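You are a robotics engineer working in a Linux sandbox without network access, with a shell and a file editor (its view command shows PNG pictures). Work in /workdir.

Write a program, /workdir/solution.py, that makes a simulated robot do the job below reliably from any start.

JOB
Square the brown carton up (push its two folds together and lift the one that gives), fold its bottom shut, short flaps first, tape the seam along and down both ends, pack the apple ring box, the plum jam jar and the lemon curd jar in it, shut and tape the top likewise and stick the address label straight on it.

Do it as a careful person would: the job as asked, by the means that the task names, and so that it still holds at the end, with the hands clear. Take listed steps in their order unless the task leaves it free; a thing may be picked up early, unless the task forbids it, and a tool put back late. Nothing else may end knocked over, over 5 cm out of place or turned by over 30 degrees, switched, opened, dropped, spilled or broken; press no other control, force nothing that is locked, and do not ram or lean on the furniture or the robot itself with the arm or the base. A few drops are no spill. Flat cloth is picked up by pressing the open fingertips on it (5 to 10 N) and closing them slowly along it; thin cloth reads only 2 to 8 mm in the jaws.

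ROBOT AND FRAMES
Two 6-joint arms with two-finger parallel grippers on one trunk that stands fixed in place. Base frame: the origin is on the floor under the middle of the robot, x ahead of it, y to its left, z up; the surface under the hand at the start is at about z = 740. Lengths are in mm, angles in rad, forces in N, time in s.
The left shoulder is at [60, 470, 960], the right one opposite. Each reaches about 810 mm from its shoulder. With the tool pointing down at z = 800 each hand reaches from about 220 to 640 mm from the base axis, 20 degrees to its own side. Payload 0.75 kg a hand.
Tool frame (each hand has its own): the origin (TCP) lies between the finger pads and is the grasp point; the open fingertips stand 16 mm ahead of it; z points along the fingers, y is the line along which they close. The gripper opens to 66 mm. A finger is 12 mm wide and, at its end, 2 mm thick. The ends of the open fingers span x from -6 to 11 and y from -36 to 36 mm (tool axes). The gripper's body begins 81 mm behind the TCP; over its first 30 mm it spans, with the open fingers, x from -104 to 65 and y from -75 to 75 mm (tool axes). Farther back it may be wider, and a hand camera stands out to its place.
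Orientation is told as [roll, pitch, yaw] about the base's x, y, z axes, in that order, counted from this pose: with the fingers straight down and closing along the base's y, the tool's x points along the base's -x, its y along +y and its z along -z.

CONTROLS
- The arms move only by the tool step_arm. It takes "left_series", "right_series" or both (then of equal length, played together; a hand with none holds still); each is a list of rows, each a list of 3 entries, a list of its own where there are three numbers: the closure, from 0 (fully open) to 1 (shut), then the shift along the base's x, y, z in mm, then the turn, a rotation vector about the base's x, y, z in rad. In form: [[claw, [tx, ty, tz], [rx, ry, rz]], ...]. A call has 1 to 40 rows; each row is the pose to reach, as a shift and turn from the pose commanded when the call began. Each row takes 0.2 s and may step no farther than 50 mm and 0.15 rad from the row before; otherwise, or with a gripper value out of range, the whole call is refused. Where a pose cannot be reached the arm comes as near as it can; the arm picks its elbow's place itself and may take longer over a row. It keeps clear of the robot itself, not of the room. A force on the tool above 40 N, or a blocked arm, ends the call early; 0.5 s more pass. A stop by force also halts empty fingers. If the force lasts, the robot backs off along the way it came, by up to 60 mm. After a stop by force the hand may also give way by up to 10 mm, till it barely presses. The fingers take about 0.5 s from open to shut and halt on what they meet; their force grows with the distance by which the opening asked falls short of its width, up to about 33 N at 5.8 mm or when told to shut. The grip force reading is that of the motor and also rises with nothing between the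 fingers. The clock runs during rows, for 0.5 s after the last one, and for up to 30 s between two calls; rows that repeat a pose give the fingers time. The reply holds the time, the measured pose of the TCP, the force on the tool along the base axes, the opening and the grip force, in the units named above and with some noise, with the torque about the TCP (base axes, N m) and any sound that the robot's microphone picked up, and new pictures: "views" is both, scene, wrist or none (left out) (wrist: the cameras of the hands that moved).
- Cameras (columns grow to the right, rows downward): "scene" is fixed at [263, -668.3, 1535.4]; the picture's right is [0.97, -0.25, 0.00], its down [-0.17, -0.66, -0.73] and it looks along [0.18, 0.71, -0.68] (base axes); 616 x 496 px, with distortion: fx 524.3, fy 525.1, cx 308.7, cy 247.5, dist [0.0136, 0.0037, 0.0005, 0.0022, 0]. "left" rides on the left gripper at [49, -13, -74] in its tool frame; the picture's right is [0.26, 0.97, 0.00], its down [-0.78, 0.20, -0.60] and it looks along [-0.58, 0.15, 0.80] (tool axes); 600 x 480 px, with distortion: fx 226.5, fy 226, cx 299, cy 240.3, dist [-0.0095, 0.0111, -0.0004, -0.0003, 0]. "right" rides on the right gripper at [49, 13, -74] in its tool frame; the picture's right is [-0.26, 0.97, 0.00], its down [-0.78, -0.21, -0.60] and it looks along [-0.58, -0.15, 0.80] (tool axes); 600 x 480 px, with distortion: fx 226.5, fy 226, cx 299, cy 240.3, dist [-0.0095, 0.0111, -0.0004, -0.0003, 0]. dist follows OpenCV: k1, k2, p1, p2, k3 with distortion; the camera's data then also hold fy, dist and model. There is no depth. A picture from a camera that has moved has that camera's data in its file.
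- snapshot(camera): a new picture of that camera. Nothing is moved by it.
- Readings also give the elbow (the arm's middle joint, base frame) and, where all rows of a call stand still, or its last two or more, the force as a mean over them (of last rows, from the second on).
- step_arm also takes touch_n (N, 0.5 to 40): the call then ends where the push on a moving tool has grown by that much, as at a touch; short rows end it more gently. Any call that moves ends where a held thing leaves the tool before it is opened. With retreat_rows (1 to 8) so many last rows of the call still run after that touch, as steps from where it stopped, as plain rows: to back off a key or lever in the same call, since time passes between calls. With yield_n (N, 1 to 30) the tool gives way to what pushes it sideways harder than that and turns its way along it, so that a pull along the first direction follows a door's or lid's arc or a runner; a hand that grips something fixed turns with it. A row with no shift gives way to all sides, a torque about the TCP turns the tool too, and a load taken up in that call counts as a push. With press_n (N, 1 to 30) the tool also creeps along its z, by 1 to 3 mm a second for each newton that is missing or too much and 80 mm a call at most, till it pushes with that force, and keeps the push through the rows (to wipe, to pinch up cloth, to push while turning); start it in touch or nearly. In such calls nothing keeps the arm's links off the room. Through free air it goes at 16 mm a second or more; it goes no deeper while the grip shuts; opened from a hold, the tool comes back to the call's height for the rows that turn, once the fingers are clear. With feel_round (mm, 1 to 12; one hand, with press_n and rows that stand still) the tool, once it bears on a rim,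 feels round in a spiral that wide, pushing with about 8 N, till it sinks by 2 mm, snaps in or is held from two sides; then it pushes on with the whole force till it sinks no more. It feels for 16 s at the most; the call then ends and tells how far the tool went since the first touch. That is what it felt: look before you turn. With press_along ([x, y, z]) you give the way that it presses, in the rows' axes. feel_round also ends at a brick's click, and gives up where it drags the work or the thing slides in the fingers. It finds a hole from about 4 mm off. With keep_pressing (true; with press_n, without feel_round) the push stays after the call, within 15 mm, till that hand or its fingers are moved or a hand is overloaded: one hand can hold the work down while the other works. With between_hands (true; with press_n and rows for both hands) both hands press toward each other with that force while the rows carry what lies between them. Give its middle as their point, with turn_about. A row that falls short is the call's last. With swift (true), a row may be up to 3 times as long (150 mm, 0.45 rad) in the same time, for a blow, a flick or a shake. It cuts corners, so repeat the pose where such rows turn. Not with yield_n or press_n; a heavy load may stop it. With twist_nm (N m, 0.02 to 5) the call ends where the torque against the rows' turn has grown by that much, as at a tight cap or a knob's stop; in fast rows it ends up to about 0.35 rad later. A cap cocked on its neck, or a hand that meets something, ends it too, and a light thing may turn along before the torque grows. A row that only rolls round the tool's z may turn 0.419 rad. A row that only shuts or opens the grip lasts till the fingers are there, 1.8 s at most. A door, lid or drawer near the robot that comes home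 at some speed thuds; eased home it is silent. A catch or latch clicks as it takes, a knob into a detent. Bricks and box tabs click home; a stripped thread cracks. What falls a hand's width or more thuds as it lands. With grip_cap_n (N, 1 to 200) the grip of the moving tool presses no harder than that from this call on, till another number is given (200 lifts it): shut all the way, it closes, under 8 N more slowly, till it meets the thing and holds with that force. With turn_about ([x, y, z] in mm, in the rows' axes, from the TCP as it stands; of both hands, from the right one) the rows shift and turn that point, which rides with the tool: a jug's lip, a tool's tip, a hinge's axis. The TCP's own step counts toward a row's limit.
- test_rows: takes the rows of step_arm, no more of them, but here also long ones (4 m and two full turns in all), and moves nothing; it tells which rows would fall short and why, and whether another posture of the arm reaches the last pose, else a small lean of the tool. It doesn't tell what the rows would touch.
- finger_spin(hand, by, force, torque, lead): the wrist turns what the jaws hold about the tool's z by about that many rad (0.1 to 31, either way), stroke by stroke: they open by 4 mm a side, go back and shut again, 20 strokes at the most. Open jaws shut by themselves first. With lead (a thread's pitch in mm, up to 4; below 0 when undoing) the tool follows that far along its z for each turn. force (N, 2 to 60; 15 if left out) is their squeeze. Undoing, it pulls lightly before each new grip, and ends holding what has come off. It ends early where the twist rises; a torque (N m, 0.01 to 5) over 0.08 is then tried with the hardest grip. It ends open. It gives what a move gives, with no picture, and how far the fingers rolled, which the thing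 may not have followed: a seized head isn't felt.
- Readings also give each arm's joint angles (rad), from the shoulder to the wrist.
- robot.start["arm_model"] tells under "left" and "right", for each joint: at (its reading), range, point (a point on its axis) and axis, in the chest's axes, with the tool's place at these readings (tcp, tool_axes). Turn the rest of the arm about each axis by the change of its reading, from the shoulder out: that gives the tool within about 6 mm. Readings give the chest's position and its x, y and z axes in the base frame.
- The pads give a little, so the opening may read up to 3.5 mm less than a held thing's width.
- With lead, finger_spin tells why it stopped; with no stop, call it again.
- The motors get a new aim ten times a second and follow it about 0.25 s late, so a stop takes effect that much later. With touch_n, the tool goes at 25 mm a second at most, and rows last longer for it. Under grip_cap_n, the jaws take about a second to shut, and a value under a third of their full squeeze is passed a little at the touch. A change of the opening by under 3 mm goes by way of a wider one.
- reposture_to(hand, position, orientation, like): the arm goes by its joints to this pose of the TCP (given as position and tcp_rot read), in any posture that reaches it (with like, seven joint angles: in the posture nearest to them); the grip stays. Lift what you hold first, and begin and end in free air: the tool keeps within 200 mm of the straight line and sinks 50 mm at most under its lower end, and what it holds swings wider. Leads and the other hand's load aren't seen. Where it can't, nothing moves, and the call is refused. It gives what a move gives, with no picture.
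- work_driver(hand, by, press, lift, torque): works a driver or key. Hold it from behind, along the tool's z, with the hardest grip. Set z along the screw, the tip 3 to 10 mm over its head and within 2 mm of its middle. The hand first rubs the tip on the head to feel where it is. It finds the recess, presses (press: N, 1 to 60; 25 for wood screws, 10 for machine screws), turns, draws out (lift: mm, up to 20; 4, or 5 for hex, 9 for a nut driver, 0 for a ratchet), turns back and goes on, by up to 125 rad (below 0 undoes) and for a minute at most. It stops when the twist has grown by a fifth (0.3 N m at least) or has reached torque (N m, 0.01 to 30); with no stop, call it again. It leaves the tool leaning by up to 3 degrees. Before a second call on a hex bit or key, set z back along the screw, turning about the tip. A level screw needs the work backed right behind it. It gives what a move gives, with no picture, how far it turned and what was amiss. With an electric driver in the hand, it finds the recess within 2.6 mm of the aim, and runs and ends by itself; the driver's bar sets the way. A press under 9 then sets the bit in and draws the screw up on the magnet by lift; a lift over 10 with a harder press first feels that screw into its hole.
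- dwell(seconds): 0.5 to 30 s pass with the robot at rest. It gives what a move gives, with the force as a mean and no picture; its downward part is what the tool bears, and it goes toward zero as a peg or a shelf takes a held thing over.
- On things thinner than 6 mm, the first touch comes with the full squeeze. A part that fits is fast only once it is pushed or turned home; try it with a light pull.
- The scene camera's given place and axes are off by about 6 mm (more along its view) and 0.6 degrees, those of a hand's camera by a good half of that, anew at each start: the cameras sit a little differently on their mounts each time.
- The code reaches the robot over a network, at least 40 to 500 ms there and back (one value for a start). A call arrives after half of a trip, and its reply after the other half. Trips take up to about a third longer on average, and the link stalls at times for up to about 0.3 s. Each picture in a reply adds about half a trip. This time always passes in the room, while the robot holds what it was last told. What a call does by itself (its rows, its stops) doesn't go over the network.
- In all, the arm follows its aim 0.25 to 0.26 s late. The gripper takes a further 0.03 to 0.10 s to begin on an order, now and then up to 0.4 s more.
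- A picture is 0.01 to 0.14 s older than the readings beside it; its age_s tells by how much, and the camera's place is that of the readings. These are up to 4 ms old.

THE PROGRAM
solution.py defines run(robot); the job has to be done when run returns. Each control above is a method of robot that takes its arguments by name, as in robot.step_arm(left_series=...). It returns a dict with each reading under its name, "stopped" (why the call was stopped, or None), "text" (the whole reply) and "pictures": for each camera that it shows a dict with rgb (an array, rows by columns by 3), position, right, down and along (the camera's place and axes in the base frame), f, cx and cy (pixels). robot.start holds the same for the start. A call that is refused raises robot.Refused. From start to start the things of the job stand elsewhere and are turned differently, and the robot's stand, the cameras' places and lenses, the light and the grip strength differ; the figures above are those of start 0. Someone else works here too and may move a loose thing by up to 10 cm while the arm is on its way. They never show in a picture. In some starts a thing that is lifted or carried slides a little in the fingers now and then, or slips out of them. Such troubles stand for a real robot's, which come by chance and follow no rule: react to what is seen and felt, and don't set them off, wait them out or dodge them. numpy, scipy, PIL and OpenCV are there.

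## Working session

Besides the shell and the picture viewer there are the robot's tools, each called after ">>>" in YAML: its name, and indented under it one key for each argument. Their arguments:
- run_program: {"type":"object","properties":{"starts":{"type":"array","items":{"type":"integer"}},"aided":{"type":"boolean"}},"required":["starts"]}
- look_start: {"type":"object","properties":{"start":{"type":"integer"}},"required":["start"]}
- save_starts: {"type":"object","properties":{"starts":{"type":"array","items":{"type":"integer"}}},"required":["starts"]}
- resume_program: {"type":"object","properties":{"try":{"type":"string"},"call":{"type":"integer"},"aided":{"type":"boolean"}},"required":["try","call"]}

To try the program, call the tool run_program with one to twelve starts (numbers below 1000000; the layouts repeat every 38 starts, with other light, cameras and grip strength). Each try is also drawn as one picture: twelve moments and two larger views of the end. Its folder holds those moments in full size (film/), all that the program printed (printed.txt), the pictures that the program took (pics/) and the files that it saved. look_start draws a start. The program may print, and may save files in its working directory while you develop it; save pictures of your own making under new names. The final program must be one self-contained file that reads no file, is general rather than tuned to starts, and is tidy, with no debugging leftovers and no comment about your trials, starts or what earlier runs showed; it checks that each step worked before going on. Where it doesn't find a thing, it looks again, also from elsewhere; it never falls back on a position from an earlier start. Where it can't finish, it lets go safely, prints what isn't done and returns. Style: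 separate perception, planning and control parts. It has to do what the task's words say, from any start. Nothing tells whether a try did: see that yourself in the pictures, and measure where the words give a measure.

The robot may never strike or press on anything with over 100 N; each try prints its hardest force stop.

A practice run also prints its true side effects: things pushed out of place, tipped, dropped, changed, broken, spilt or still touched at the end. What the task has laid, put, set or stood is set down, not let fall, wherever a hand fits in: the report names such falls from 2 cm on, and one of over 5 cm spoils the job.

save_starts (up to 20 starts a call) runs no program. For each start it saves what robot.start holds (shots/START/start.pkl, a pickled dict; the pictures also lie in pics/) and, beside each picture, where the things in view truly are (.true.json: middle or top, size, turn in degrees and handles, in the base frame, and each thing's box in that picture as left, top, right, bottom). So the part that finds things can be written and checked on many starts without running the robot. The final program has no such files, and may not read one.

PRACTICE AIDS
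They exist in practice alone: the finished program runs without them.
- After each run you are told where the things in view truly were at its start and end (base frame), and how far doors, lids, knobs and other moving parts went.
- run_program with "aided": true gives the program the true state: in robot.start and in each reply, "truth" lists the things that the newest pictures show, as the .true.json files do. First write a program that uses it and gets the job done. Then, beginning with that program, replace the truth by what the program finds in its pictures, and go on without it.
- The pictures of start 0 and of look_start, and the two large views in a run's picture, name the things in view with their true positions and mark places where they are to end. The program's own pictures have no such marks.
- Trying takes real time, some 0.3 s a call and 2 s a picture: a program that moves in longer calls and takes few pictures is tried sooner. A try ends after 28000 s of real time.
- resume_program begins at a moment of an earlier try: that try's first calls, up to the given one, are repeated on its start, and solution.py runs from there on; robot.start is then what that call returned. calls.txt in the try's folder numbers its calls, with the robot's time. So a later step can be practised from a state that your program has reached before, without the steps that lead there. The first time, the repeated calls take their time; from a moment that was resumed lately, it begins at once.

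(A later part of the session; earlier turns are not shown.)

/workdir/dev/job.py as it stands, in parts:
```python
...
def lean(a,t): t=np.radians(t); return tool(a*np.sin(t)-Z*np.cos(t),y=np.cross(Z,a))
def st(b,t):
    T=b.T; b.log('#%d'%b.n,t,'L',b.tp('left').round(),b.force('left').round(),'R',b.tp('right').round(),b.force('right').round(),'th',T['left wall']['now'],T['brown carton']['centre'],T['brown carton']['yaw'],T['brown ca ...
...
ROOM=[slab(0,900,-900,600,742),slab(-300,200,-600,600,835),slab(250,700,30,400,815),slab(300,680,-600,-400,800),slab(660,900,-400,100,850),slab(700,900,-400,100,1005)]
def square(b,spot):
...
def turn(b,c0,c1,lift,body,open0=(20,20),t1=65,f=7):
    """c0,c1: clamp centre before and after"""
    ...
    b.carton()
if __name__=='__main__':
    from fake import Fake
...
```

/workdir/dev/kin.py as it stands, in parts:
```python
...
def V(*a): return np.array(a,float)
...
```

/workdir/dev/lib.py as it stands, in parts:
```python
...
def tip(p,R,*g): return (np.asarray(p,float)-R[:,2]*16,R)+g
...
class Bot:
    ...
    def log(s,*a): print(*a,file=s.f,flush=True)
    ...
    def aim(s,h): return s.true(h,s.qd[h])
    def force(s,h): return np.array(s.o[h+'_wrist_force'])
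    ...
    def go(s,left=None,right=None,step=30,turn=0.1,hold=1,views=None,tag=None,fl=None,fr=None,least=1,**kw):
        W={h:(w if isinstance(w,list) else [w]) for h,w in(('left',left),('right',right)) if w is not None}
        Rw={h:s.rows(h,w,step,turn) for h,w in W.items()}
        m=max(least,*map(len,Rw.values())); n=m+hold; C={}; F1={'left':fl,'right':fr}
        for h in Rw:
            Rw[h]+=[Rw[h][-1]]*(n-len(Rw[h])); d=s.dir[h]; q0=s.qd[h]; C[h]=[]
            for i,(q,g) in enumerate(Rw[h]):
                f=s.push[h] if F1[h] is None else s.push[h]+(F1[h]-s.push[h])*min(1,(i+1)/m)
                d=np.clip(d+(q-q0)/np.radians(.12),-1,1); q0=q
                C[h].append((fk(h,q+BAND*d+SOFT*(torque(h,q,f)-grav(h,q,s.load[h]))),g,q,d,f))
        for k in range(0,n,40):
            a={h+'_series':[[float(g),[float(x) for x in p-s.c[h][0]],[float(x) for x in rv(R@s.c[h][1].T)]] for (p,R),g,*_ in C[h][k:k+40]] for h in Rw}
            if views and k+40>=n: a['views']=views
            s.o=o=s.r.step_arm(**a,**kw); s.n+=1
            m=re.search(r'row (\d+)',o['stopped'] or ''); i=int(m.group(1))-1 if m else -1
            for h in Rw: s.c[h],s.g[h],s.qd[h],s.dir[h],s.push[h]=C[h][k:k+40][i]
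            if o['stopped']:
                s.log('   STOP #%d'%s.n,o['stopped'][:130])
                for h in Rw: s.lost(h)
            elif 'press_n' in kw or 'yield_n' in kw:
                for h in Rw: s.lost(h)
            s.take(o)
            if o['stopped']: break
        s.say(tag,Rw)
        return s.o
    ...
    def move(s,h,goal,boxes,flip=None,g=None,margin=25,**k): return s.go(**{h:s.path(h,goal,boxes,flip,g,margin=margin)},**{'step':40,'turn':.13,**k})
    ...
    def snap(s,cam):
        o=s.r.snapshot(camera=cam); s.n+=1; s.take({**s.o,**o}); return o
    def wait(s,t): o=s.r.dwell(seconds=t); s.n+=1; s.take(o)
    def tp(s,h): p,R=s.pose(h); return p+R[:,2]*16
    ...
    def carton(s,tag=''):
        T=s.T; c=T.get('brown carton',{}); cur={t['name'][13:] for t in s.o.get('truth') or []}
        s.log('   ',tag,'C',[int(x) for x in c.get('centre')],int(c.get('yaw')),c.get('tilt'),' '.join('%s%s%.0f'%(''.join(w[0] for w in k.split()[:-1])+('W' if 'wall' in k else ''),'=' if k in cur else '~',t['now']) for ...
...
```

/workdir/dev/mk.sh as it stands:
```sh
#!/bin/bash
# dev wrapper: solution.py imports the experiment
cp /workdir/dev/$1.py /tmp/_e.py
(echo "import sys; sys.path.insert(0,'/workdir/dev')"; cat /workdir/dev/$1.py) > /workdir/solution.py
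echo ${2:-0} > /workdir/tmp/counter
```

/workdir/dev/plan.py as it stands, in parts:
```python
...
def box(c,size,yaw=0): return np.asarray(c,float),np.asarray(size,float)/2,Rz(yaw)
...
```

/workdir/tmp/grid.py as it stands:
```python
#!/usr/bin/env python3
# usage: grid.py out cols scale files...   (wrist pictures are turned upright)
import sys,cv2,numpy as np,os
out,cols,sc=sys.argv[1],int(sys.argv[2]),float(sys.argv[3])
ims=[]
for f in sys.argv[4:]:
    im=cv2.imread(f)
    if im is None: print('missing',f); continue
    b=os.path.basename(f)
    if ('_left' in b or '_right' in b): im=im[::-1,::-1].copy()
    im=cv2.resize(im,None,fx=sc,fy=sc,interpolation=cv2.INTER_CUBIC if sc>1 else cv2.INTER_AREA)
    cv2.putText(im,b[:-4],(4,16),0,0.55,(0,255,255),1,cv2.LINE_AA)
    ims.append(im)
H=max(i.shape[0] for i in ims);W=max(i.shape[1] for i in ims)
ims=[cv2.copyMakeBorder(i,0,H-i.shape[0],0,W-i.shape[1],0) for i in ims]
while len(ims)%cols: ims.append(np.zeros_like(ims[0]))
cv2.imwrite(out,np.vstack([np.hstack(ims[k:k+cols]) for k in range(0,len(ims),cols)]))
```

>>> run_program:
  starts: [0]
  aided: true

```text
start 0: the program ran to its end; ended at 75 s after 30 calls; force stops 0; side effects: none; picture: runs/029_start0/film.png
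truly, at the start (base frame, mm): brown carton middle [465.0, -14.0, 744.0], turned -89.0 degrees; apple ring box middle [408.0, 199.0, 771.0], turned 111.0 degrees; brown carton inside top [422.0, -15.0, 825.0], turned -89.0 degrees; plum jam jar middle [296.0, 109.0, 775.0], turned 28.0 degrees; lemon curd jar middle [309.0, 197.0, 775.0], turned 20.0 degrees; address label middle [569.0, 248.0, 815.0], turned -124.0 degrees; brown carton left bottom flap middle [379.0, 9.0, 750.0], turned to 0.0 degrees (shut 90.0, open 0.0); brown carton front bottom flap middle [376.0, -16.0, 744.0], turned to 0.0 degrees (shut 90.0, open 0.0); brown carton back bottom flap middle [379.0, -176.0, 753.0], turned to 0.0 degrees (shut 90.0, open 0.0); brown carton left wall middle [464.0, 11.0, 750.0], turned to 2.0 degrees (shut 90.0, open 0.0); brown carton right bottom flap middle [383.0, -201.0, 747.0], turned to -0.0 degrees (shut 90.0, open 0.0); brown carton back wall middle [467.0, -174.0, 753.0], turned to 178.0 degrees (shut 90.0, open 0.0); brown carton right wall middle [468.0, -199.0, 747.0], turned to 2.0 degrees (shut 90.0, open 0.0); brown carton left top flap middle [549.0, 13.0, 750.0], turned to 0.0 degrees (shut 90.0, open 0.0); brown carton front top flap middle [553.0, -12.0, 744.0], turned to 0.0 degrees (shut 90.0, open 0.0); brown carton back top flap middle [556.0, -172.0, 753.0], turned to 0.0 degrees (shut 90.0, open 0.0)
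truly, at the end (base frame, mm): brown carton middle [416.0, -89.0, 871.0], turned -180.0 degrees; apple ring box middle [408.0, 200.0, 771.0], turned 110.0 degrees; brown carton inside top [416.0, -171.0, 913.0], turned -180.0 degrees; plum jam jar middle [296.0, 109.0, 775.0], turned 28.0 degrees; lemon curd jar middle [309.0, 197.0, 775.0], turned 20.0 degrees; address label middle [569.0, 248.0, 815.0], turned -124.0 degrees; brown carton back wall middle [425.0, -252.0, 871.0], turned to 87.1 degrees (shut 90.0, open 0.0); brown carton back bottom flap middle [425.0, -252.0, 960.0], turned to 0.0 degrees (shut 90.0, open 0.0); brown carton front bottom flap middle [416.0, -89.0, 960.0], turned to 0.1 degrees (shut 90.0, open 0.0); brown carton back top flap middle [425.0, -251.0, 782.0], turned to 1.4 degrees (shut 90.0, open 0.0); brown carton front top flap middle [416.0, -89.0, 782.0], turned to 0.2 degrees (shut 90.0, open 0.0); brown carton left wall middle [527.0, -171.0, 871.0], turned to 92.9 degrees (shut 90.0, open 0.0); brown carton left bottom flap middle [527.0, -171.0, 956.0], turned to 0.0 degrees (shut 90.0, open 0.0); brown carton left top flap middle [527.0, -171.0, 786.0], turned to 0.1 degrees (shut 90.0, open 0.0); brown carton right wall middle [313.0, -171.0, 871.0], turned to 92.9 degrees (shut 90.0, open 0.0); brown carton right bottom flap middle [313.0, -171.0, 956.0], turned to 0.0 degrees (shut 90.0, open 0.0)
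truly, parts that move: brown carton left bottom flap turns from 90 (shut) to 0 (open) degrees: 0 at the start, 0 to 0.1 on the way, 0 at the end; brown carton front bottom flap turns from 90 (shut) to 0 (open) degrees: 0 at the start, 0 to 0.1 on the way, 0.1 at the end; brown carton back bottom flap turns from 90 (shut) to 0 (open) degrees: 0 at the start, 0 to 0 on the way, 0 at the end; brown carton left wall turns from 90 (shut) to 0 (open) degrees: 2 at the start, 2 to 135 on the way, 92.9 at the end; brown carton right bottom flap turns from 90 (shut) to 0 (open) degrees: -0 at the start, -0 to -0 on the way, 0 at the end; brown carton back wall turns from 90 (shut) to 0 (open) degrees: 178 at the start, 45 to 178 on the way, 87.1 at the end; brown carton right wall turns from 90 (shut) to 0 (open) degrees: 2 at the start, 2 to 135 on the way, 92.9 at the end; brown carton left top flap turns from 90 (shut) to 0 (open) degrees: 0 at the start, 0 to 0.1 on the way, 0.1 at the end
```

```bash
cd /workdir; R=$(tmp/L); tail -n +9 $R/log.txt; python3 tmp/grid.py tmp/a.png 2 .8 $(ls $R/pics/*scene.png | tail -4)
```

```text
#15 a135/58 L [408.  25. 938.] [ 6.  5. -1.] R [ 408. -129.  913.] [ 7. -4. -3.] th 135.0 [403.0, -30.0, 849.0] -90.0 60
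#16 a135/58 L [409.  25. 923.] [-0. 11.  6.] R [ 409. -129.  898.] [ -0. -12.   5.] th 135.0 [404.0, -31.0, 833.0] -90.0 60
#17 a125/68 L [407. -12. 941.] [-1.  2.  2.] R [ 408. -177.  875.] [ 1. -1.  3.] th 127.3 [403.0, -49.0, 842.0] -88.0 71
#18 a110/75 L [407. -35. 949.] [-1.  2.  2.] R [ 408. -220.  831.] [1. 0. 0.] th 111.4 [403.0, -60.0, 846.0] -89.0 78
#19 a100/78 L [410. -43. 951.] [-4.  4.  1.] R [ 409. -240.  798.] [1. 1. 1.] th 99.2 [405.0, -65.0, 847.0] -90.0 79
#20 drop L [410. -43. 951.] [-3.  3.  0.] R [ 409. -275.  798.] [ 4.  1. -4.] th 85.2 [405.0, -78.0, 850.0] -90.0 85
#21 lying L [409.  -8. 963.] [ 4. -5. -1.] R [ 409. -286.  858.] [ 2.  0. -4.] th 85.2 [405.0, -78.0, 850.0] -90.0 85
   route left 3 [ 49.  32. 116. -19. -59. -80.] clr [20.]
   route right 3 [ -3.  22. 144. -68. -85. -77.] clr [35.]
#25 near L [397. -84. 889.] [-2.  8.  2.] R [ 393. -255.  883.] [-2. -3.  2.] th 90.4 [410.0, -88.0, 851.0] 90.0 90
#26 clamped L [397. -85. 889.] [-3. 13.  4.] R [ 394. -256.  883.] [ -1. -10.   3.] th 90.3 [410.0, -89.0, 851.0] 86.0 90
#27 turned L [451. -86. 935.] [-6. 15.  2.] R [ 451. -256.  931.] [ -4. -11.   0.] th 92.4 [418.0, -89.0, 922.0] 179.0 92
   q [  42.   46.   64. -106.  -42.   84.] [   4.   21.  109. -110.  -72.   57.]
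#28 down L [451. -87. 891.] [0. 9. 2.] R [ 454. -257.  889.] [  2. -10.   4.] th 94.7 [415.0, -90.0, 880.0] 179.0 91
#30 free L [450. -60. 887.] [ 5. -5. -2.] R [ 449. -280.  886.] [ 0.  0. -0.] th 92.9 [416.0, -89.0, 871.0] -180.0 90
     C [416, -89, 871] -180 90 lW=93 rW=93
```

View /workdir/tmp/a.png

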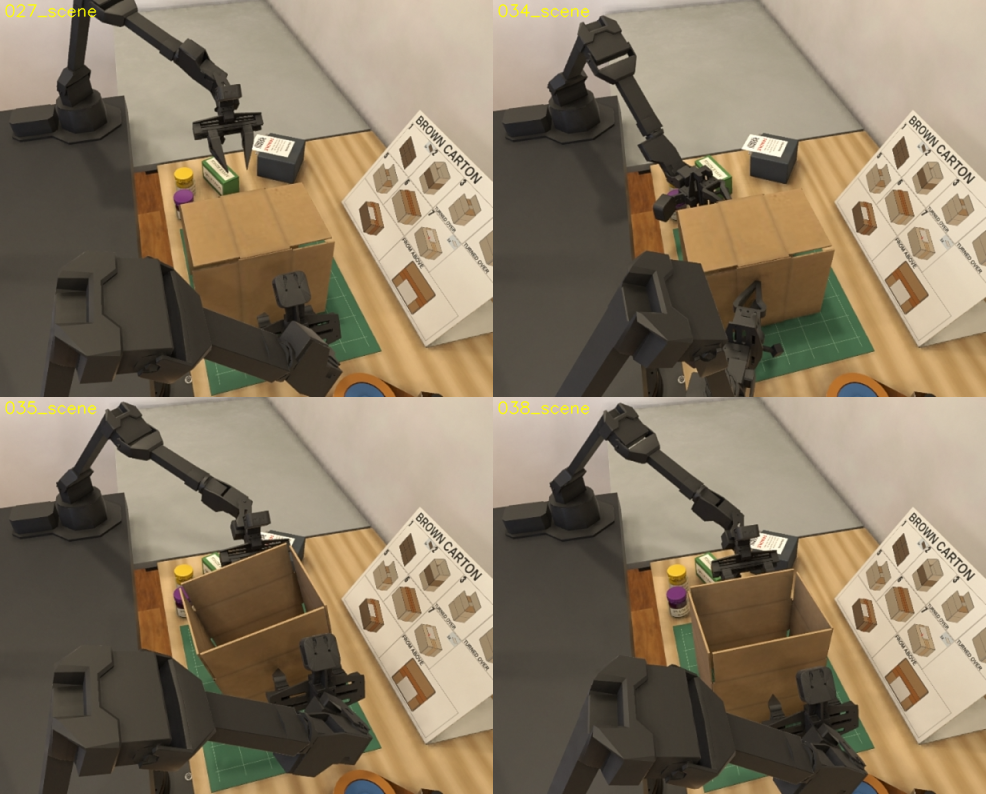

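```bash
cd /workdir
cat > dev/e10.py <<'E'
from job import *
def run(robot):
    b=Bot(robot); c=V(420,-170.5,919); body=box(c-Z*49,(220,170,260))
    b.move('left',tip(V(400,100,1050),lean(V(.5,-.87,0),40)),ROOM+[body])
    R=lean(Y,0); h='right'
    def arc(e,hinge,r,a): a=np.radians(a); return hinge+r*(Z*np.cos(a)+e*np.sin(a))-5*(e*np.cos(a)-Z*np.sin(a))
    def fold(e,hinge,r,A,tag,**k):
        b.go(right=[tip(arc(e,hinge,r,a),R) for a in A],step=10,hold=2,**k); b.carton(tag); b.log('      ',b.tp(h).round(),b.force(h).round())
    def up(): b.go(right=(b.aim(h)[0]*V(1,1,0)+Z*1040,),step=10,hold=3); b.carton('rest')
    hn=c-X*105-Z*4
    b.move(h,tip(hn-X*25+Z*110,R),ROOM+[body],flip=False,g=1)
    b.go(right=tip(hn-X*20+Z*55,R),step=10)
    fold(X,hn,55,(0,15,30,45),'45'); fold(X,hn,55,(60,75,90),'90',views='scene'); up()
    b.go(right=tip(hn+X*5+Z*80,R),step=10); fold(X,hn,40,(30,60,90,110),'110'); fold(X,hn,35,(135,),'135',views='scene'); up()
    hf=c+X*105-Z*4
    b.go(right=[tip(hf+X*25+Z*110,R),tip(hf+X*20+Z*55,R)],step=20)
    fold(-X,hf,55,(0,15,30,45,60,75,90),'90');fold(-X,hf,40,(110,),'110'); up(); b.wait(10); b.snap('scene'); b.carton('10 s')
E
dev/mk.sh e10
```

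```text
(no output)
```

>>> resume_program:
  try: "029_start0"
  call: 30
  aided: true

```text
start 0: the program crashed; ended at 78 s after 2 calls; force stops 0; side effects: none; picture: runs/030_start0/film.png
truly, at the start (base frame, mm): brown carton middle [465.0, -14.0, 744.0], turned -89.0 degrees; apple ring box middle [408.0, 199.0, 771.0], turned 111.0 degrees; brown carton inside top [422.0, -15.0, 825.0], turned -89.0 degrees; plum jam jar middle [296.0, 109.0, 775.0], turned 28.0 degrees; lemon curd jar middle [309.0, 197.0, 775.0], turned 20.0 degrees; address label middle [569.0, 248.0, 815.0], turned -124.0 degrees; brown carton left bottom flap middle [379.0, 9.0, 750.0], turned to 0.0 degrees (shut 90.0, open 0.0); brown carton front bottom flap middle [376.0, -16.0, 744.0], turned to 0.0 degrees (shut 90.0, open 0.0); brown carton back bottom flap middle [379.0, -176.0, 753.0], turned to 0.0 degrees (shut 90.0, open 0.0); brown carton left wall middle [464.0, 11.0, 750.0], turned to 2.0 degrees (shut 90.0, open 0.0); brown carton right bottom flap middle [383.0, -201.0, 747.0], turned to -0.0 degrees (shut 90.0, open 0.0); brown carton back wall middle [467.0, -174.0, 753.0], turned to 178.0 degrees (shut 90.0, open 0.0); brown carton right wall middle [468.0, -199.0, 747.0], turned to 2.0 degrees (shut 90.0, open 0.0); brown carton left top flap middle [549.0, 13.0, 750.0], turned to 0.0 degrees (shut 90.0, open 0.0); brown carton front top flap middle [553.0, -12.0, 744.0], turned to 0.0 degrees (shut 90.0, open 0.0); brown carton back top flap middle [556.0, -172.0, 753.0], turned to 0.0 degrees (shut 90.0, open 0.0)
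truly, at the end (base frame, mm): brown carton middle [416.0, -89.0, 871.0], turned -180.0 degrees; apple ring box middle [407.0, 200.0, 771.0], turned 110.0 degrees; brown carton inside top [416.0, -170.0, 913.0], turned -180.0 degrees; plum jam jar middle [296.0, 109.0, 775.0], turned 28.0 degrees; lemon curd jar middle [309.0, 197.0, 775.0], turned 20.0 degrees; address label middle [569.0, 248.0, 815.0], turned -124.0 degrees; brown carton back wall middle [423.0, -252.0, 871.0], turned to 87.5 degrees (shut 90.0, open 0.0); brown carton back bottom flap middle [423.0, -252.0, 960.0], turned to 0.0 degrees (shut 90.0, open 0.0); brown carton back top flap middle [423.0, -252.0, 782.0], turned to 0.1 degrees (shut 90.0, open 0.0); brown carton left wall middle [526.0, -170.0, 871.0], turned to 92.5 degrees (shut 90.0, open 0.0); brown carton left bottom flap middle [526.0, -170.0, 956.0], turned to -0.0 degrees (shut 90.0, open 0.0); brown carton left top flap middle [526.0, -170.0, 786.0], turned to 0.0 degrees (shut 90.0, open 0.0); brown carton right wall middle [313.0, -171.0, 871.0], turned to 92.5 degrees (shut 90.0, open 0.0); brown carton right bottom flap middle [313.0, -171.0, 956.0], turned to 0.1 degrees (shut 90.0, open 0.0); brown carton right top flap middle [313.0, -171.0, 786.0], turned to 1.3 degrees (shut 90.0, open 0.0); brown carton front bottom flap middle [416.0, -89.0, 960.0], turned to 0.1 degrees (shut 90.0, open 0.0)
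truly, parts that move: brown carton left bottom flap turns from 90 (shut) to 0 (open) degrees: 0 at the start, 0 to 0 on the way, -0 at the end; brown carton front bottom flap turns from 90 (shut) to 0 (open) degrees: 0 at the start, 0 to 0.1 on the way, 0.1 at the end; brown carton back bottom flap turns from 90 (shut) to 0 (open) degrees: 0 at the start, 0 to 0 on the way, 0 at the end; brown carton left wall turns from 90 (shut) to 0 (open) degrees: 2 at the start, 2 to 135 on the way, 92.5 at the end; brown carton right bottom flap turns from 90 (shut) to 0 (open) degrees: -0 at the start, -0 to 0.1 on the way, 0.1 at the end; brown carton back wall turns from 90 (shut) to 0 (open) degrees: 178 at the start, 45 to 178 on the way, 87.5 at the end; brown carton right wall turns from 90 (shut) to 0 (open) degrees: 2 at the start, 2 to 135 on the way, 92.5 at the end; brown carton left top flap turns from 90 (shut) to 0 (open) degrees: 0 at the start, 0 to 0 on the way, 0 at the end
Traceback (most recent call last):
  File "solution.py", line 12, in run
    b.move(h,tip(hn-X*25+Z*110,R),ROOM+[body],flip=False,g=1)
    ~~~~~~^^^^^^^^^^^^^^^^^^^^^^^^^^^^^^^^^^^^^^^^^^^^^^^^^^^
  File "/workdir/dev/lib.py", line 111, in move
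    def move(s,h,goal,boxes,flip=None,g=None,margin=25,**k): return s.go(**{h:s.path(h,goal,boxes,flip,g,margin=margin)},**{'step':40,'turn':.13,**k})
                                                                    ~~~~^^^^^^^^^^^^^^^^^^^^^^^^^^^^^^^^^^^^^^^^^^^^^^^^^^^^^^^^^^^^^^^^^^^^^^^^^^^^^^
  File "/workdir/dev/lib.py", line 85, in go
    s.o=o=s.r.step_arm(**a,**kw); s.n+=1
          ~~~~~~~~~~~~^^^^^^^^^^
Refused: row 5 steps farther than a row can; nothing moved
```

```bash
cd /workdir; R=$(tmp/L); cat $R/log.txt; python3 tmp/grid.py tmp/a.png 3 .7 $(ls $R/pics/*scene.png | tail -3)
```

```text
state from 028_start0/state.pkl 29 1.4
   route left 1 [  42.    3.   94. -164.  -45.  155.] clr [177.]
   route right 3 [ 52.   4.  89.   0.  87. -38.] clr [30.]
```

View /workdir/tmp/a.png

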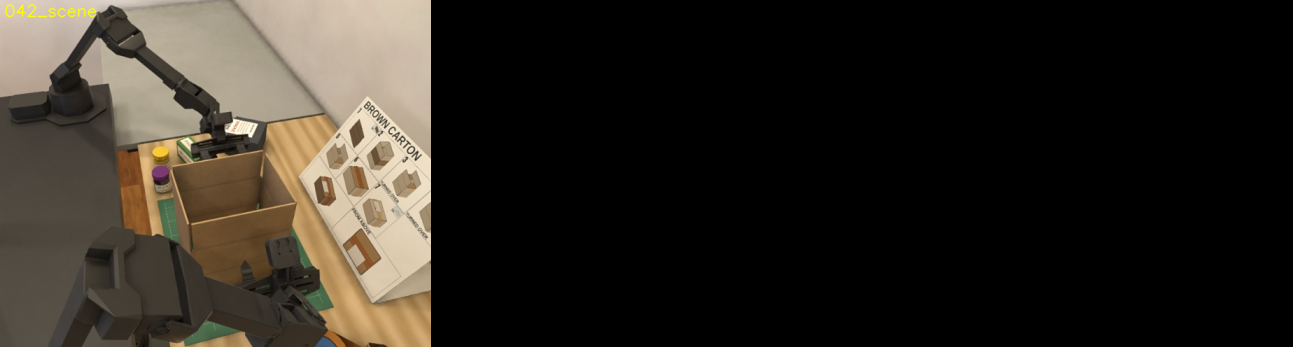

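```bash
cd /workdir; python3 - <<'E'
s=open('/workdir/dev/lib.py').read()
s=s.replace("        for k in range(0,n,40):\n",'''        i=0
        while i<n:
            P={h:(C[h][i-1][0] if i else s.c[h],C[h][i][0]) for h in Rw}
            if any(np.linalg.norm(a[0]-e[0])>48 or np.linalg.norm(rv(e[1]@a[1].T))>.145 for a,e in P.values()):
                for h,(a,e) in P.items(): C[h].insert(i,(((a[0]+e[0])/2,ex(rv(e[1]@a[1].T)/2)@a[1]),*C[h][i][1:]))
                n+=1
            else: i+=1
        for k in range(0,n,40):
''')
s=s.replace("'step':40,'turn':.13","'step':36,'turn':.12")
open('/workdir/dev/lib.py','w').write(s)
E
```

```text
(no output)
```

>>> resume_program:
  try: "029_start0"
  call: 30
  aided: true

```text
start 0: the program crashed; ended at 110 s after 10 calls; force stops 0; side effects: none; picture: runs/031_start0/film.png
truly, at the start (base frame, mm): brown carton middle [465.0, -14.0, 744.0], turned -89.0 degrees; apple ring box middle [408.0, 199.0, 771.0], turned 111.0 degrees; brown carton inside top [422.0, -15.0, 825.0], turned -89.0 degrees; plum jam jar middle [296.0, 109.0, 775.0], turned 28.0 degrees; lemon curd jar middle [309.0, 197.0, 775.0], turned 20.0 degrees; address label middle [569.0, 248.0, 815.0], turned -124.0 degrees; brown carton left bottom flap middle [379.0, 9.0, 750.0], turned to 0.0 degrees (shut 90.0, open 0.0); brown carton front bottom flap middle [376.0, -16.0, 744.0], turned to 0.0 degrees (shut 90.0, open 0.0); brown carton back bottom flap middle [379.0, -176.0, 753.0], turned to 0.0 degrees (shut 90.0, open 0.0); brown carton left wall middle [464.0, 11.0, 750.0], turned to 2.0 degrees (shut 90.0, open 0.0); brown carton right bottom flap middle [383.0, -201.0, 747.0], turned to -0.0 degrees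 (shut 90.0, open 0.0); brown carton back wall middle [467.0, -174.0, 753.0], turned to 178.0 degrees (shut 90.0, open 0.0); brown carton right wall middle [468.0, -199.0, 747.0], turned to 2.0 degrees (shut 90.0, open 0.0); brown carton left top flap middle [549.0, 13.0, 750.0], turned to 0.0 degrees (shut 90.0, open 0.0); brown carton front top flap middle [553.0, -12.0, 744.0], turned to 0.0 degrees (shut 90.0, open 0.0); brown carton back top flap middle [556.0, -172.0, 753.0], turned to 0.0 degrees (shut 90.0, open 0.0)
truly, at the end (base frame, mm): brown carton middle [498.0, -85.0, 871.0], turned -177.0 degrees; apple ring box middle [407.0, 200.0, 771.0], turned 110.0 degrees; brown carton inside top [502.0, -167.0, 913.0], turned -177.0 degrees; plum jam jar middle [296.0, 109.0, 775.0], turned 28.0 degrees; lemon curd jar middle [309.0, 197.0, 775.0], turned 20.0 degrees; address label middle [569.0, 248.0, 815.0], turned -124.0 degrees; brown carton right bottom flap middle [392.0, -172.0, 956.0], turned to -0.0 degrees (shut 90.0, open 0.0); brown carton right wall middle [392.0, -172.0, 871.0], turned to 88.3 degrees (shut 90.0, open 0.0); brown carton back bottom flap middle [501.0, -249.0, 960.0], turned to 0.0 degrees (shut 90.0, open 0.0); brown carton front bottom flap middle [498.0, -85.0, 960.0], turned to 0.1 degrees (shut 90.0, open 0.0); brown carton back wall middle [501.0, -249.0, 871.0], turned to 91.7 degrees (shut 90.0, open 0.0); brown carton right top flap middle [393.0, -172.0, 786.0], turned to 1.3 degrees (shut 90.0, open 0.0); brown carton left bottom flap middle [606.0, -162.0, 956.0], turned to -0.0 degrees (shut 90.0, open 0.0); brown carton back top flap middle [501.0, -248.0, 782.0], turned to 0.5 degrees (shut 90.0, open 0.0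); brown carton front top flap middle [498.0, -85.0, 782.0], turned to 0.3 degrees (shut 90.0, open 0.0); brown carton left wall middle [606.0, -162.0, 871.0], turned to 88.3 degrees (shut 90.0, open 0.0)
truly, parts that move: brown carton left bottom flap turns from 90 (shut) to 0 (open) degrees: 0 at the start, 0 to 0 on the way, -0 at the end; brown carton front bottom flap turns from 90 (shut) to 0 (open) degrees: 0 at the start, 0 to 0.1 on the way, 0.1 at the end; brown carton back bottom flap turns from 90 (shut) to 0 (open) degrees: 0 at the start, 0 to 0 on the way, 0 at the end; brown carton left wall turns from 90 (shut) to 0 (open) degrees: 2 at the start, 2 to 92.5 on the way, 88.3 at the end; brown carton right bottom flap turns from 90 (shut) to 0 (open) degrees: -0 at the start, -0 to 2.1 on the way, -0 at the end; brown carton back wall turns from 90 (shut) to 0 (open) degrees: 178 at the start, 87.5 to 178 on the way, 91.7 at the end; brown carton right wall turns from 90 (shut) to 0 (open) degrees: 2 at the start, 2 to 92.5 on the way, 88.3 at the end; brown carton left top flap turns from 90 (shut) to 0 (open) degrees: 0 at the start, 0 to 0 on the way, 0 at the end
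Traceback (most recent call last):
  File "solution.py", line 17, in run
    b.go(right=[tip(hf+X*25+Z*110,R),tip(hf+X*20+Z*55,R)],step=20)
    ~~~~^^^^^^^^^^^^^^^^^^^^^^^^^^^^^^^^^^^^^^^^^^^^^^^^^^^^^^^^^^
  File "/workdir/dev/lib.py", line 74, in go
    Rw={h:s.rows(h,w,step,turn) for h,w in W.items()}
          ~~~~~~^^^^^^^^^^^^^^^
  File "/workdir/dev/lib.py", line 64, in rows
    if not ok(q1): raise RuntimeError('unreach %s %s %s'%(h,p+d*(i+1)/n,q1))
                   ^^^^^^^^^^^^^^^^^^^^^^^^^^^^^^^^^^^^^^^^^^^^^^^^^^^^^^^^^
RuntimeError: unreach right [ 512.4 -170.5 1040.8] None
```

```bash
cd /workdir; R=$(tmp/L); cat $R/log.txt; python3 tmp/grid.py tmp/a.png 3 .7 $(ls $R/pics/*scene.png | tail -3)
```

```text
state from 030_start0/state.pkl 29 0.0
   route left 1 [  42.    3.   94. -164.  -45.  155.] clr [177.]
   route right 3 [ 52.   4.  89.   0.  87. -38.] clr [30.]
    45 C [474, -87, 871] -179 90 lW=90 rW=90
       [ 349. -169.  955.] [-5. -4. -1.]
    90 C [501, -86, 871] -178 90 lW=88 rW=88
       [ 369. -169.  918.] [1. 1. 3.]
    rest C [502, -86, 871] -178 90 lW=88 rW=88
    110 C [501, -85, 871] -178 90 lW=88 rb=2 rW=88
       [ 356. -168.  907.] [2. 1. 9.]
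    135 C [498, -86, 874] -178 90 lW=88 rW=88
       [ 348. -167.  906.] [ 3.  2. 12.]
    rest C [498, -85, 871] -177 90 lW=88 rW=88
```

View /workdir/tmp/a.png

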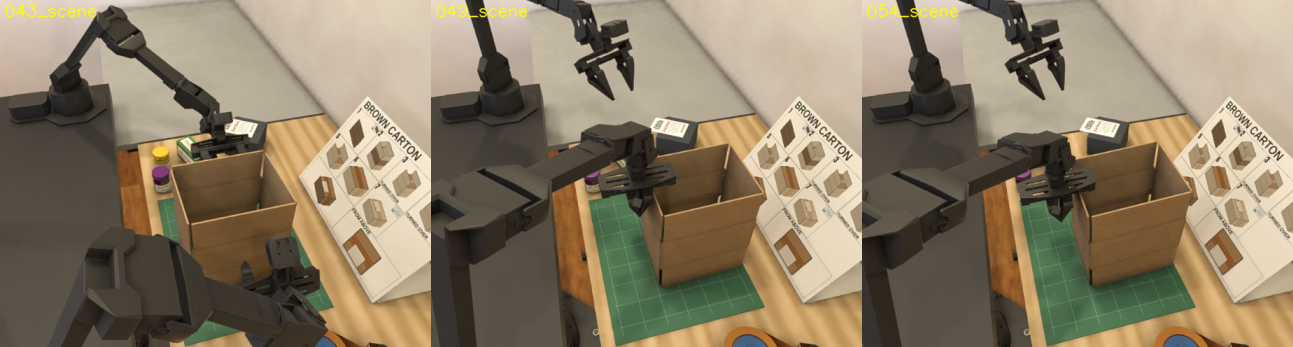

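```bash
cd /workdir; cat > dev/e10.py <<'E'
from job import *
def arc(e,hinge,r,a): a=np.radians(a); return hinge+r*(Z*np.cos(a)+e*np.sin(a))-5*(e*np.cos(a)-Z*np.sin(a))
def run(robot):
    b=Bot(robot); c=V(419,-170.5,919); body=box(c-Z*49,(220,170,260))
    RL=lean(Rz(-15)@X,55); RR=lean(Y,30)
    hn=c-X*105-Z*4+Y*35; hf=c+X*105-Z*4+Y*35
    b.move('left',tip(hn-X*35+Z*65,RL),ROOM+[body],g=1)
    b.move('right',tip(hf+X*30+Z*65,RR),ROOM+[body],g=1)
    def fold(r,A,tag,**k):
        b.go(left=[tip(arc(X,hn,r,a),RL) for a in A],right=[tip(arc(-X,hf,r,a),RR) for a in A],step=8,hold=2,**k); b.carton(tag); st(b,'')
    fold(60,(0,),'0'); fold(60,(10,20),'20'); fold(60,(30,45),'45',views='scene'); fold(60,(60,75),'75'); fold(60,(90,),'90',views='scene')
    b.go(left=(b.aim('left')[0]+Z*70,),step=6,hold=3); b.carton('rest near')
    b.go(right=[tip(arc(-X,hf,r,a),RR) for r,a in((50,100),(45,115))],step=6); b.carton('115'); st(b,'')
    b.go(right=(b.aim('right')[0]+Z*110,),step=6,hold=3,views='scene'); b.carton('rest far')
    b.wait(10); b.snap('scene'); b.carton('10 s')
E
dev/mk.sh e10
```

```text
(no output)
```

>>> resume_program:
  try: "029_start0"
  call: 30
  aided: true

```text
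start 0: the program ran to its end; ended at 120 s after 12 calls; force stops 0; side effects: none; picture: runs/032_start0/film.png
truly, at the start (base frame, mm): brown carton middle [465.0, -14.0, 744.0], turned -89.0 degrees; apple ring box middle [408.0, 199.0, 771.0], turned 111.0 degrees; brown carton inside top [422.0, -15.0, 825.0], turned -89.0 degrees; plum jam jar middle [296.0, 109.0, 775.0], turned 28.0 degrees; lemon curd jar middle [309.0, 197.0, 775.0], turned 20.0 degrees; address label middle [569.0, 248.0, 815.0], turned -124.0 degrees; brown carton left bottom flap middle [379.0, 9.0, 750.0], turned to 0.0 degrees (shut 90.0, open 0.0); brown carton front bottom flap middle [376.0, -16.0, 744.0], turned to 0.0 degrees (shut 90.0, open 0.0); brown carton back bottom flap middle [379.0, -176.0, 753.0], turned to 0.0 degrees (shut 90.0, open 0.0); brown carton left wall middle [464.0, 11.0, 750.0], turned to 2.0 degrees (shut 90.0, open 0.0); brown carton right bottom flap middle [383.0, -201.0, 747.0], turned to -0.0 degrees (shut 90.0, open 0.0); brown carton back wall middle [467.0, -174.0, 753.0], turned to 178.0 degrees (shut 90.0, open 0.0); brown carton right wall middle [468.0, -199.0, 747.0], turned to 2.0 degrees (shut 90.0, open 0.0); brown carton left top flap middle [549.0, 13.0, 750.0], turned to 0.0 degrees (shut 90.0, open 0.0); brown carton front top flap middle [553.0, -12.0, 744.0], turned to 0.0 degrees (shut 90.0, open 0.0); brown carton back top flap middle [556.0, -172.0, 753.0], turned to 0.0 degrees (shut 90.0, open 0.0)
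truly, at the end (base frame, mm): brown carton middle [424.0, -88.0, 871.0], turned 179.0 degrees; apple ring box middle [407.0, 200.0, 771.0], turned 110.0 degrees; brown carton inside top [423.0, -170.0, 913.0], turned 179.0 degrees; address label middle [569.0, 248.0, 815.0], turned -124.0 degrees; brown carton right bottom flap middle [341.0, -170.0, 945.0], turned to 42.4 degrees (shut 90.0, open 0.0); brown carton front bottom flap middle [424.0, -88.0, 960.0], turned to -1.0 degrees (shut 90.0, open 0.0); brown carton left bottom flap middle [492.0, -170.0, 936.0], turned to 59.1 degrees (shut 90.0, open 0.0); brown carton back bottom flap middle [416.0, -253.0, 960.0], turned to -1.4 degrees (shut 90.0, open 0.0); brown carton right wall middle [313.0, -168.0, 871.0], turned to 87.7 degrees (shut 90.0, open 0.0); brown carton left wall middle [527.0, -172.0, 871.0], turned to 87.7 degrees (shut 90.0, open 0.0); brown carton back wall middle [416.0, -252.0, 871.0], turned to 92.3 degrees (shut 90.0, open 0.0); brown carton right top flap middle [314.0, -168.0, 786.0], turned to 1.3 degrees (shut 90.0, open 0.0); brown carton front top flap middle [424.0, -89.0, 782.0], turned to 1.2 degrees (shut 90.0, open 0.0); brown carton left top flap middle [527.0, -172.0, 786.0], turned to 0.0 degrees (shut 90.0, open 0.0); brown carton back top flap middle [416.0, -252.0, 782.0], turned to 0.2 degrees (shut 90.0, open 0.0); leaflet middle [797.0, -163.0, 873.0], turned -91.0 degrees
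truly, parts that move: brown carton left bottom flap turns from 90 (shut) to 0 (open) degrees: 0 at the start, 0 to 113 on the way, 59.1 at the end; brown carton front bottom flap turns from 90 (shut) to 0 (open) degrees: 0 at the start, -2.4 to 0.1 on the way, -1 at the end; brown carton back bottom flap turns from 90 (shut) to 0 (open) degrees: 0 at the start, -2.2 to 0 on the way, -1.4 at the end; brown carton left wall turns from 90 (shut) to 0 (open) degrees: 2 at the start, 2 to 92.5 on the way, 87.7 at the end; brown carton right bottom flap turns from 90 (shut) to 0 (open) degrees: -0 at the start, -0 to 82.8 on the way, 42.4 at the end; brown carton back wall turns from 90 (shut) to 0 (open) degrees: 178 at the start, 87.5 to 178 on the way, 92.3 at the end; brown carton right wall turns from 90 (shut) to 0 (open) degrees: 2 at the start, 2 to 92.5 on the way, 87.7 at the end; brown carton left top flap turns from 90 (shut) to 0 (open) degrees: 0 at the start, 0 to 0 on the way, 0 at the end
```

```bash
cd /workdir; R=$(tmp/L); cat $R/log.txt; python3 tmp/grid.py tmp/a.png 3 .7 $(ls $R/pics/*scene.png | tail -4|head -3)
```

```text
state from 031_start0/state.pkl 29 0.0
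   route left 3 [ 85.  49.  43. -54.  72.  79.] clr [29.]
   route right 3 [  24.   43.   42. -153.  -83.  114.] clr [7.]
    0 C [412, -90, 871] -180 90 lb=5 lW=92 rb=3 rW=92
#32  L [ 304. -138.  979.] [-3.  9.  0.] R [ 532. -137.  973.] [10.  5.  2.] th 91.9 [412.0, -90.0, 871.0] -180.0 90
    20 C [418, -96, 871] -180 90 lb=15 lW=85 rb=11 rW=85
#33  L [ 313. -143.  978.] [-5. 10.  0.] R [ 515. -142.  972.] [10.  4.  0.] th 84.6 [418.0, -96.0, 871.0] -180.0 90
    45 C [421, -99, 871] 179 90 lb=32 lW=84 rb=28 rW=84
#34  L [ 334. -147.  972.] [-4.  7.  3.] R [ 496. -144.  964.] [10.  3.  3.] th 84.4 [421.0, -99.0, 871.0] 179.0 90
    75 C [420, -96, 871] 179 90 bb=-2 fb=-2 lb=64 lW=86 rb=63 rW=86
#35  L [ 358. -145.  949.] [-3. -2.  6.] R [ 477. -142.  944.] [8. 3. 6.] th 86.3 [420.0, -96.0, 871.0] 179.0 90
    90 C [420, -93, 871] 179 90 ft=3 lb=86 lW=88 rb=83 rW=88
#36  L [ 367. -141.  931.] [-2. -2.  6.] R [ 472. -140.  925.] [ 4. -1.  7.] th 87.6 [420.0, -93.0, 871.0] 179.0 90
    rest near C [419, -93, 871] 179 90 ft=3 lb=88 lW=88 rb=42 rW=88
    115 C [424, -86, 871] 179 90 ft=3 lb=113 lW=88 rb=42 rW=88
#38  L [ 374. -136.  994.] [-2.  7. -1.] R [ 481. -133.  903.] [-5. -2.  3.] th 87.5 [424.0, -86.0, 871.0] 179.0 90
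    rest far C [424, -88, 871] 179 90 lb=59 lW=88 rb=42 rW=88
    10 s C [424, -88, 871] 179 90 lb=59 lW=88 rb=42 rW=88
```

View /workdir/tmp/a.png

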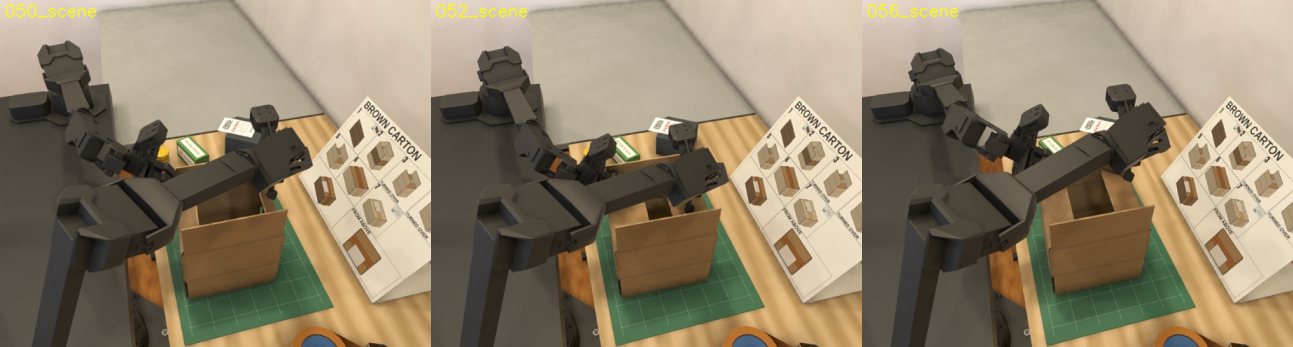

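```bash
cd /workdir
python3 - <<'E'
s=open('/workdir/dev/job.py').read()
s=s.replace("def run(robot):",'''def arc(e,hinge,r,a,off=4): a=np.radians(a); return hinge+r*(Z*np.cos(a)+e*np.sin(a))-off*(e*np.cos(a)-Z*np.sin(a))
def close(b,c):
    """c: middle of the rim (long flaps' hinge height)"""
    body=box(c-Z*49,(220,170,260))
    RL=lean(Rz(-22)@X,56); RR=lean(-Y,0)
    hn=c-X*105-Z*4+Y*25; hf=c+X*105-Z*4-Y*14
    def near(a,r=55): return tip(arc(X,hn,r,a),RL)
    def far(a): return tip(arc(-X,hf,71,a)-X*33-RR[:,0]*2.75,RR)
    b.move('left',tip(hn-X*35+Z*60,RL),ROOM+[body],g=1)
    b.move('right',tip(far(0)[0]+X*15+Z*40,RR),ROOM+[body],g=0,flip=False)
    b.go(left=near(0),right=[(far(0)[0]+X*15,RR),far(0)],step=8); b.carton('0')
    b.go(left=[near(a) for a in(10,20,30,40,50,60)],right=[far(a) for a in(8,16,24,32,40,48)],fl=X*3,fr=-X*3,step=8); b.carton('55'); st(b,'')
    b.go(left=[near(a) for a in(70,80,92)],right=[far(a) for a in(52,56,60)],fl=-Z*5,fr=-Z*2-X,step=8); b.carton('near'); st(b,'')
    b.go(right=[far(a) for a in(70,80,92)],fr=-Z*5,step=6,views='scene'); b.carton('far'); st(b,'')
    b.go(left=(b.aim('left')[0]+Z*35-X*30,),right=far(93),fl=0*Z,fr=-Z*8,step=8); b.carton('held'); st(b,'')
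    R2=lean(Rz(-60)@X,58); hl=c+Y*80-X*45
    b.go(left=[(b.aim('left')[0]+Z*40-X*60,),tip(hl+Y*45+Z*110-X*50,R2),tip(hl+Y*25+Z*60,R2)],step=20)
    def lf(a): return tip(arc(-Y,hl,55,a),R2)
    b.go(left=[lf(a) for a in(0,10,20,30,40,50,60)],fl=-Y*2-Z*2,step=8,views='scene'); b.carton('left 60'); st(b,'')
    b.go(right=(b.aim('right')[0]+Z*110,),fr=0*Z,step=12); b.carton('right off')
    b.go(left=[lf(a) for a in(70,80,90)],fl=-Z*5,step=8); b.carton('left 90'); st(b,'')
    R3=lean(Y,35); hr=c-Y*80
    def rf(a): return tip(arc(Y,hr,60,a),R3)
    b.move('right',tip(hr-Y*25+Z*65,R3),ROOM+[body],g=.6,flip=False)
    b.go(right=[rf(a) for a in range(0,91,10)],fr=-Z*5,step=8,views='scene'); b.carton('right 90'); st(b,'')
    b.go(left=(b.aim('left')[0]+Z*70+Y*20,),right=(b.aim('right')[0]+Z*70-Y*50,),fl=0*Z,fr=0*Z,step=8); b.carton('both off')
    R4=lean(Rz(-15)@X,52); k=c-X*60
    b.go(left=[tip(k+Z*90,R4,0)],right=(b.aim('right')[0]+Z*30-Y*60,),step=15)
    b.go(left=[tip(k+Z*48,R4,0),tip(k+Z*3,R4,.2)],fl=-Z*12,step=6,hold=3,views='scene'); b.carton('pressed'); st(b,'')
def run(robot):''')
s=s[:s.index("def run(robot):")]+'''def run(robot):
    b=Bot(robot); b.fake=not hasattr(robot,'reposture_to'); spot=V(410,-170,742)
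    if b.n==0:
        square(b,spot)
        turn(b,spot+V(-20,0,145),spot+V(40,0,143),45,box(spot+V(0,35,105),(256,230,210)),open0=(50,20))
    close(b,V(419.5,-170.5,919))
'''+s[s.index("if __name__"):]
open('/workdir/dev/job.py','w').write(s)
E
python3 dev/job.py; dev/mk.sh job
```

```text
!! joint jump left [482.  73. 868.] [  1.   1.   1.  34.  -6. -39.]
!! joint jump left [486.  71. 869.] [  1.   1.   1. -27.  -5.  22.]
!! joint jump right [ 515. -494.  857.] [  0.   1.   1. -24.  -5.  21.]
   route left 3 [ 51.  34. 111. -17. -57. -81.] clr [-5.]
   route right 3 [ -3.  22. 144. -68. -85. -77.] clr [35.]
   q [  42.   46.   64. -105.  -41.   84.] [   4.   21.  109. -110.  -72.   56.]
   route left 3 [ 84.  46.  50. -55.  64.  79.] clr [29.]
#31 free L [453. -62. 903.] [-0. -0.  0.] R [ 451. -279.  878.] [-0. -0.  0.] th 2.0 [465.0, -14.0, 744.0] -89.0 0
   route left 3 [ 84.  46.  50. -55.  64.  79.] clr [29.]
Traceback (most recent call last):
  File "/workdir/dev/job.py", line 88, in <module>
    try: run(Fake(s))
         ~~~^^^^^^^^^
  File "/workdir/dev/job.py", line 84, in run
    close(b,V(419.5,-170.5,919))
    ~~~~~^^^^^^^^^^^^^^^^^^^^^^^
  File "/workdir/dev/job.py", line 59, in close
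    b.move('right',tip(far(0)[0]+X*15+Z*40,RR),ROOM+[body],g=0,flip=False)
    ~~~~~~^^^^^^^^^^^^^^^^^^^^^^^^^^^^^^^^^^^^^^^^^^^^^^^^^^^^^^^^^^^^^^^^
  File "/workdir/dev/lib.py", line 118, in move
    def move(s,h,goal,boxes,flip=None,g=None,margin=25,**k): return s.go(**{h:s.path(h,goal,boxes,flip,g,margin=margin)},**{'step':36,'turn':.12,**k})
                                                                              ~~~~~~^^^^^^^^^^^^^^^^^^^^^^^^^^^^^^^^^^^
  File "/workdir/dev/lib.py", line 111, in path
    if not C: raise RuntimeError('unreach path %s %s'%(h,goal[0]))
              ^^^^^^^^^^^^^^^^^^^^^^^^^^^^^^^^^^^^^^^^^^^^^^^^^^^^
RuntimeError: unreach path right [ 510.5 -187.2 1058. ]
```

```bash
cd /workdir; sed -i 's/RR=lean(-Y,0)$/RR=Rx(10)@lean(-Y,0)/; s/far(0)\[0\]+X\*15+Z\*40/far(0)[0]+X*15+Z*30/' dev/job.py; python3 dev/job.py; dev/mk.sh job
```

```text
!! joint jump left [482.  73. 868.] [  1.   1.   1.  34.  -6. -39.]
!! joint jump left [486.  71. 869.] [  1.   1.   1. -27.  -5.  22.]
!! joint jump right [ 515. -494.  857.] [  0.   1.   1. -24.  -5.  21.]
!! joint jump right [ 715. -321. 1303.] [  1.   1.  -1.  43.   4. -38.]
!! joint jump right [ 719. -323. 1292.] [  1.   1.  -1. -73.   6.  79.]
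!! joint jump left [ 327.  -30. 1042.] [ -4.  -3.   3.  22.  -5. -27.]
   route left 3 [ 51.  34. 111. -17. -57. -81.] clr [-5.]
   route right 3 [ -3.  22. 144. -68. -85. -77.] clr [35.]
   q [  42.   46.   64. -105.  -41.   84.] [   4.   21.  109. -110.  -72.   56.]
   route left 3 [ 84.  46.  50. -55.  64.  79.] clr [29.]
   route right 3 [ 28.  36.  40.   9.  99. 120.] clr [31.]
   route right 3 [ 11.   5. 103.  37.  69. -92.] clr [19.]
#45  L [ 375. -148.  921.] [-0. -0.  0.] R [ 420. -190.  909.] [-0. -0.  0.] th 2.0 [465.0, -14.0, 744.0] -89.0 0
    both off C [465, -14, 744] -89 0 lW=2 rW=2
Traceback (most recent call last):
  File "/workdir/dev/job.py", line 88, in <module>
    try: run(Fake(s))
         ~~~^^^^^^^^^
  File "/workdir/dev/job.py", line 84, in run
    close(b,V(419.5,-170.5,919))
    ~~~~~^^^^^^^^^^^^^^^^^^^^^^^
  File "/workdir/dev/job.py", line 77, in close
    b.go(left=[tip(k+Z*90,R4,0)],right=(b.aim('right')[0]+Z*30-Y*60,),step=15)
    ~~~~^^^^^^^^^^^^^^^^^^^^^^^^^^^^^^^^^^^^^^^^^^^^^^^^^^^^^^^^^^^^^^^^^^^^^^
  File "/workdir/dev/lib.py", line 74, in go
    Rw={h:s.rows(h,w,step,turn) for h,w in W.items()}
          ~~~~~~^^^^^^^^^^^^^^^
  File "/workdir/dev/lib.py", line 64, in rows
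    if not ok(q1): raise RuntimeError('unreach %s %s %s'%(h,p+d*(i+1)/n,q1))
                   ^^^^^^^^^^^^^^^^^^^^^^^^^^^^^^^^^^^^^^^^^^^^^^^^^^^^^^^^^
RuntimeError: unreach left [ 349.9 -160.6 1016.7] None
```

```bash
cd /workdir; python3 - <<'E'
s=open('/workdir/dev/job.py').read()
old=s[s.index("    b.go(left=(b.aim('left')[0]+Z*70+Y*20,)"):s.index("def run(robot):")]
s=s.replace(old,'''    b.go(left=(b.aim('left')[0]+Z*70+Y*35,),fl=0*Z,step=8); b.carton('left off')
    R4=lean(Rz(-35)@X,56); hl=c+Y*80-X*45
    def lf(a): return tip(arc(-Y,hl,54,a)+R4[:,1]*-34,R4,0)
    b.go(left=[(lf(40)[0]+Z*20,R4,0)],step=15,hold=2)
    b.go(left=[lf(a) for a in(45,60,75,92)],fl=-Z*8,step=6); b.carton('pressed'); st(b,'')
    b.go(left=lf(93),right=(b.aim('right')[0]+Z*70-Y*50,),fl=-Z*13,fr=0*Z,step=8,hold=3,views='scene'); b.carton('holding'); st(b,'')
''').replace("hr=c-Y*80\n","hr=c-Y*80+X*35\n")
open('/workdir/dev/job.py','w').write(s)
E
python3 dev/job.py | tail -4; dev/mk.sh job
```

```text
   route right 3 [ 10.  11.  95.  37.  71. -91.] clr [19.]
    holding C [465, -14, 744] -89 0 lW=2 rW=2
#49  L [ 354. -172.  903.] [-0. -0.  0.] R [ 457. -240.  998.] [-0. -0.  0.] th 2.0 [465.0, -14.0, 744.0] -89.0 0
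```

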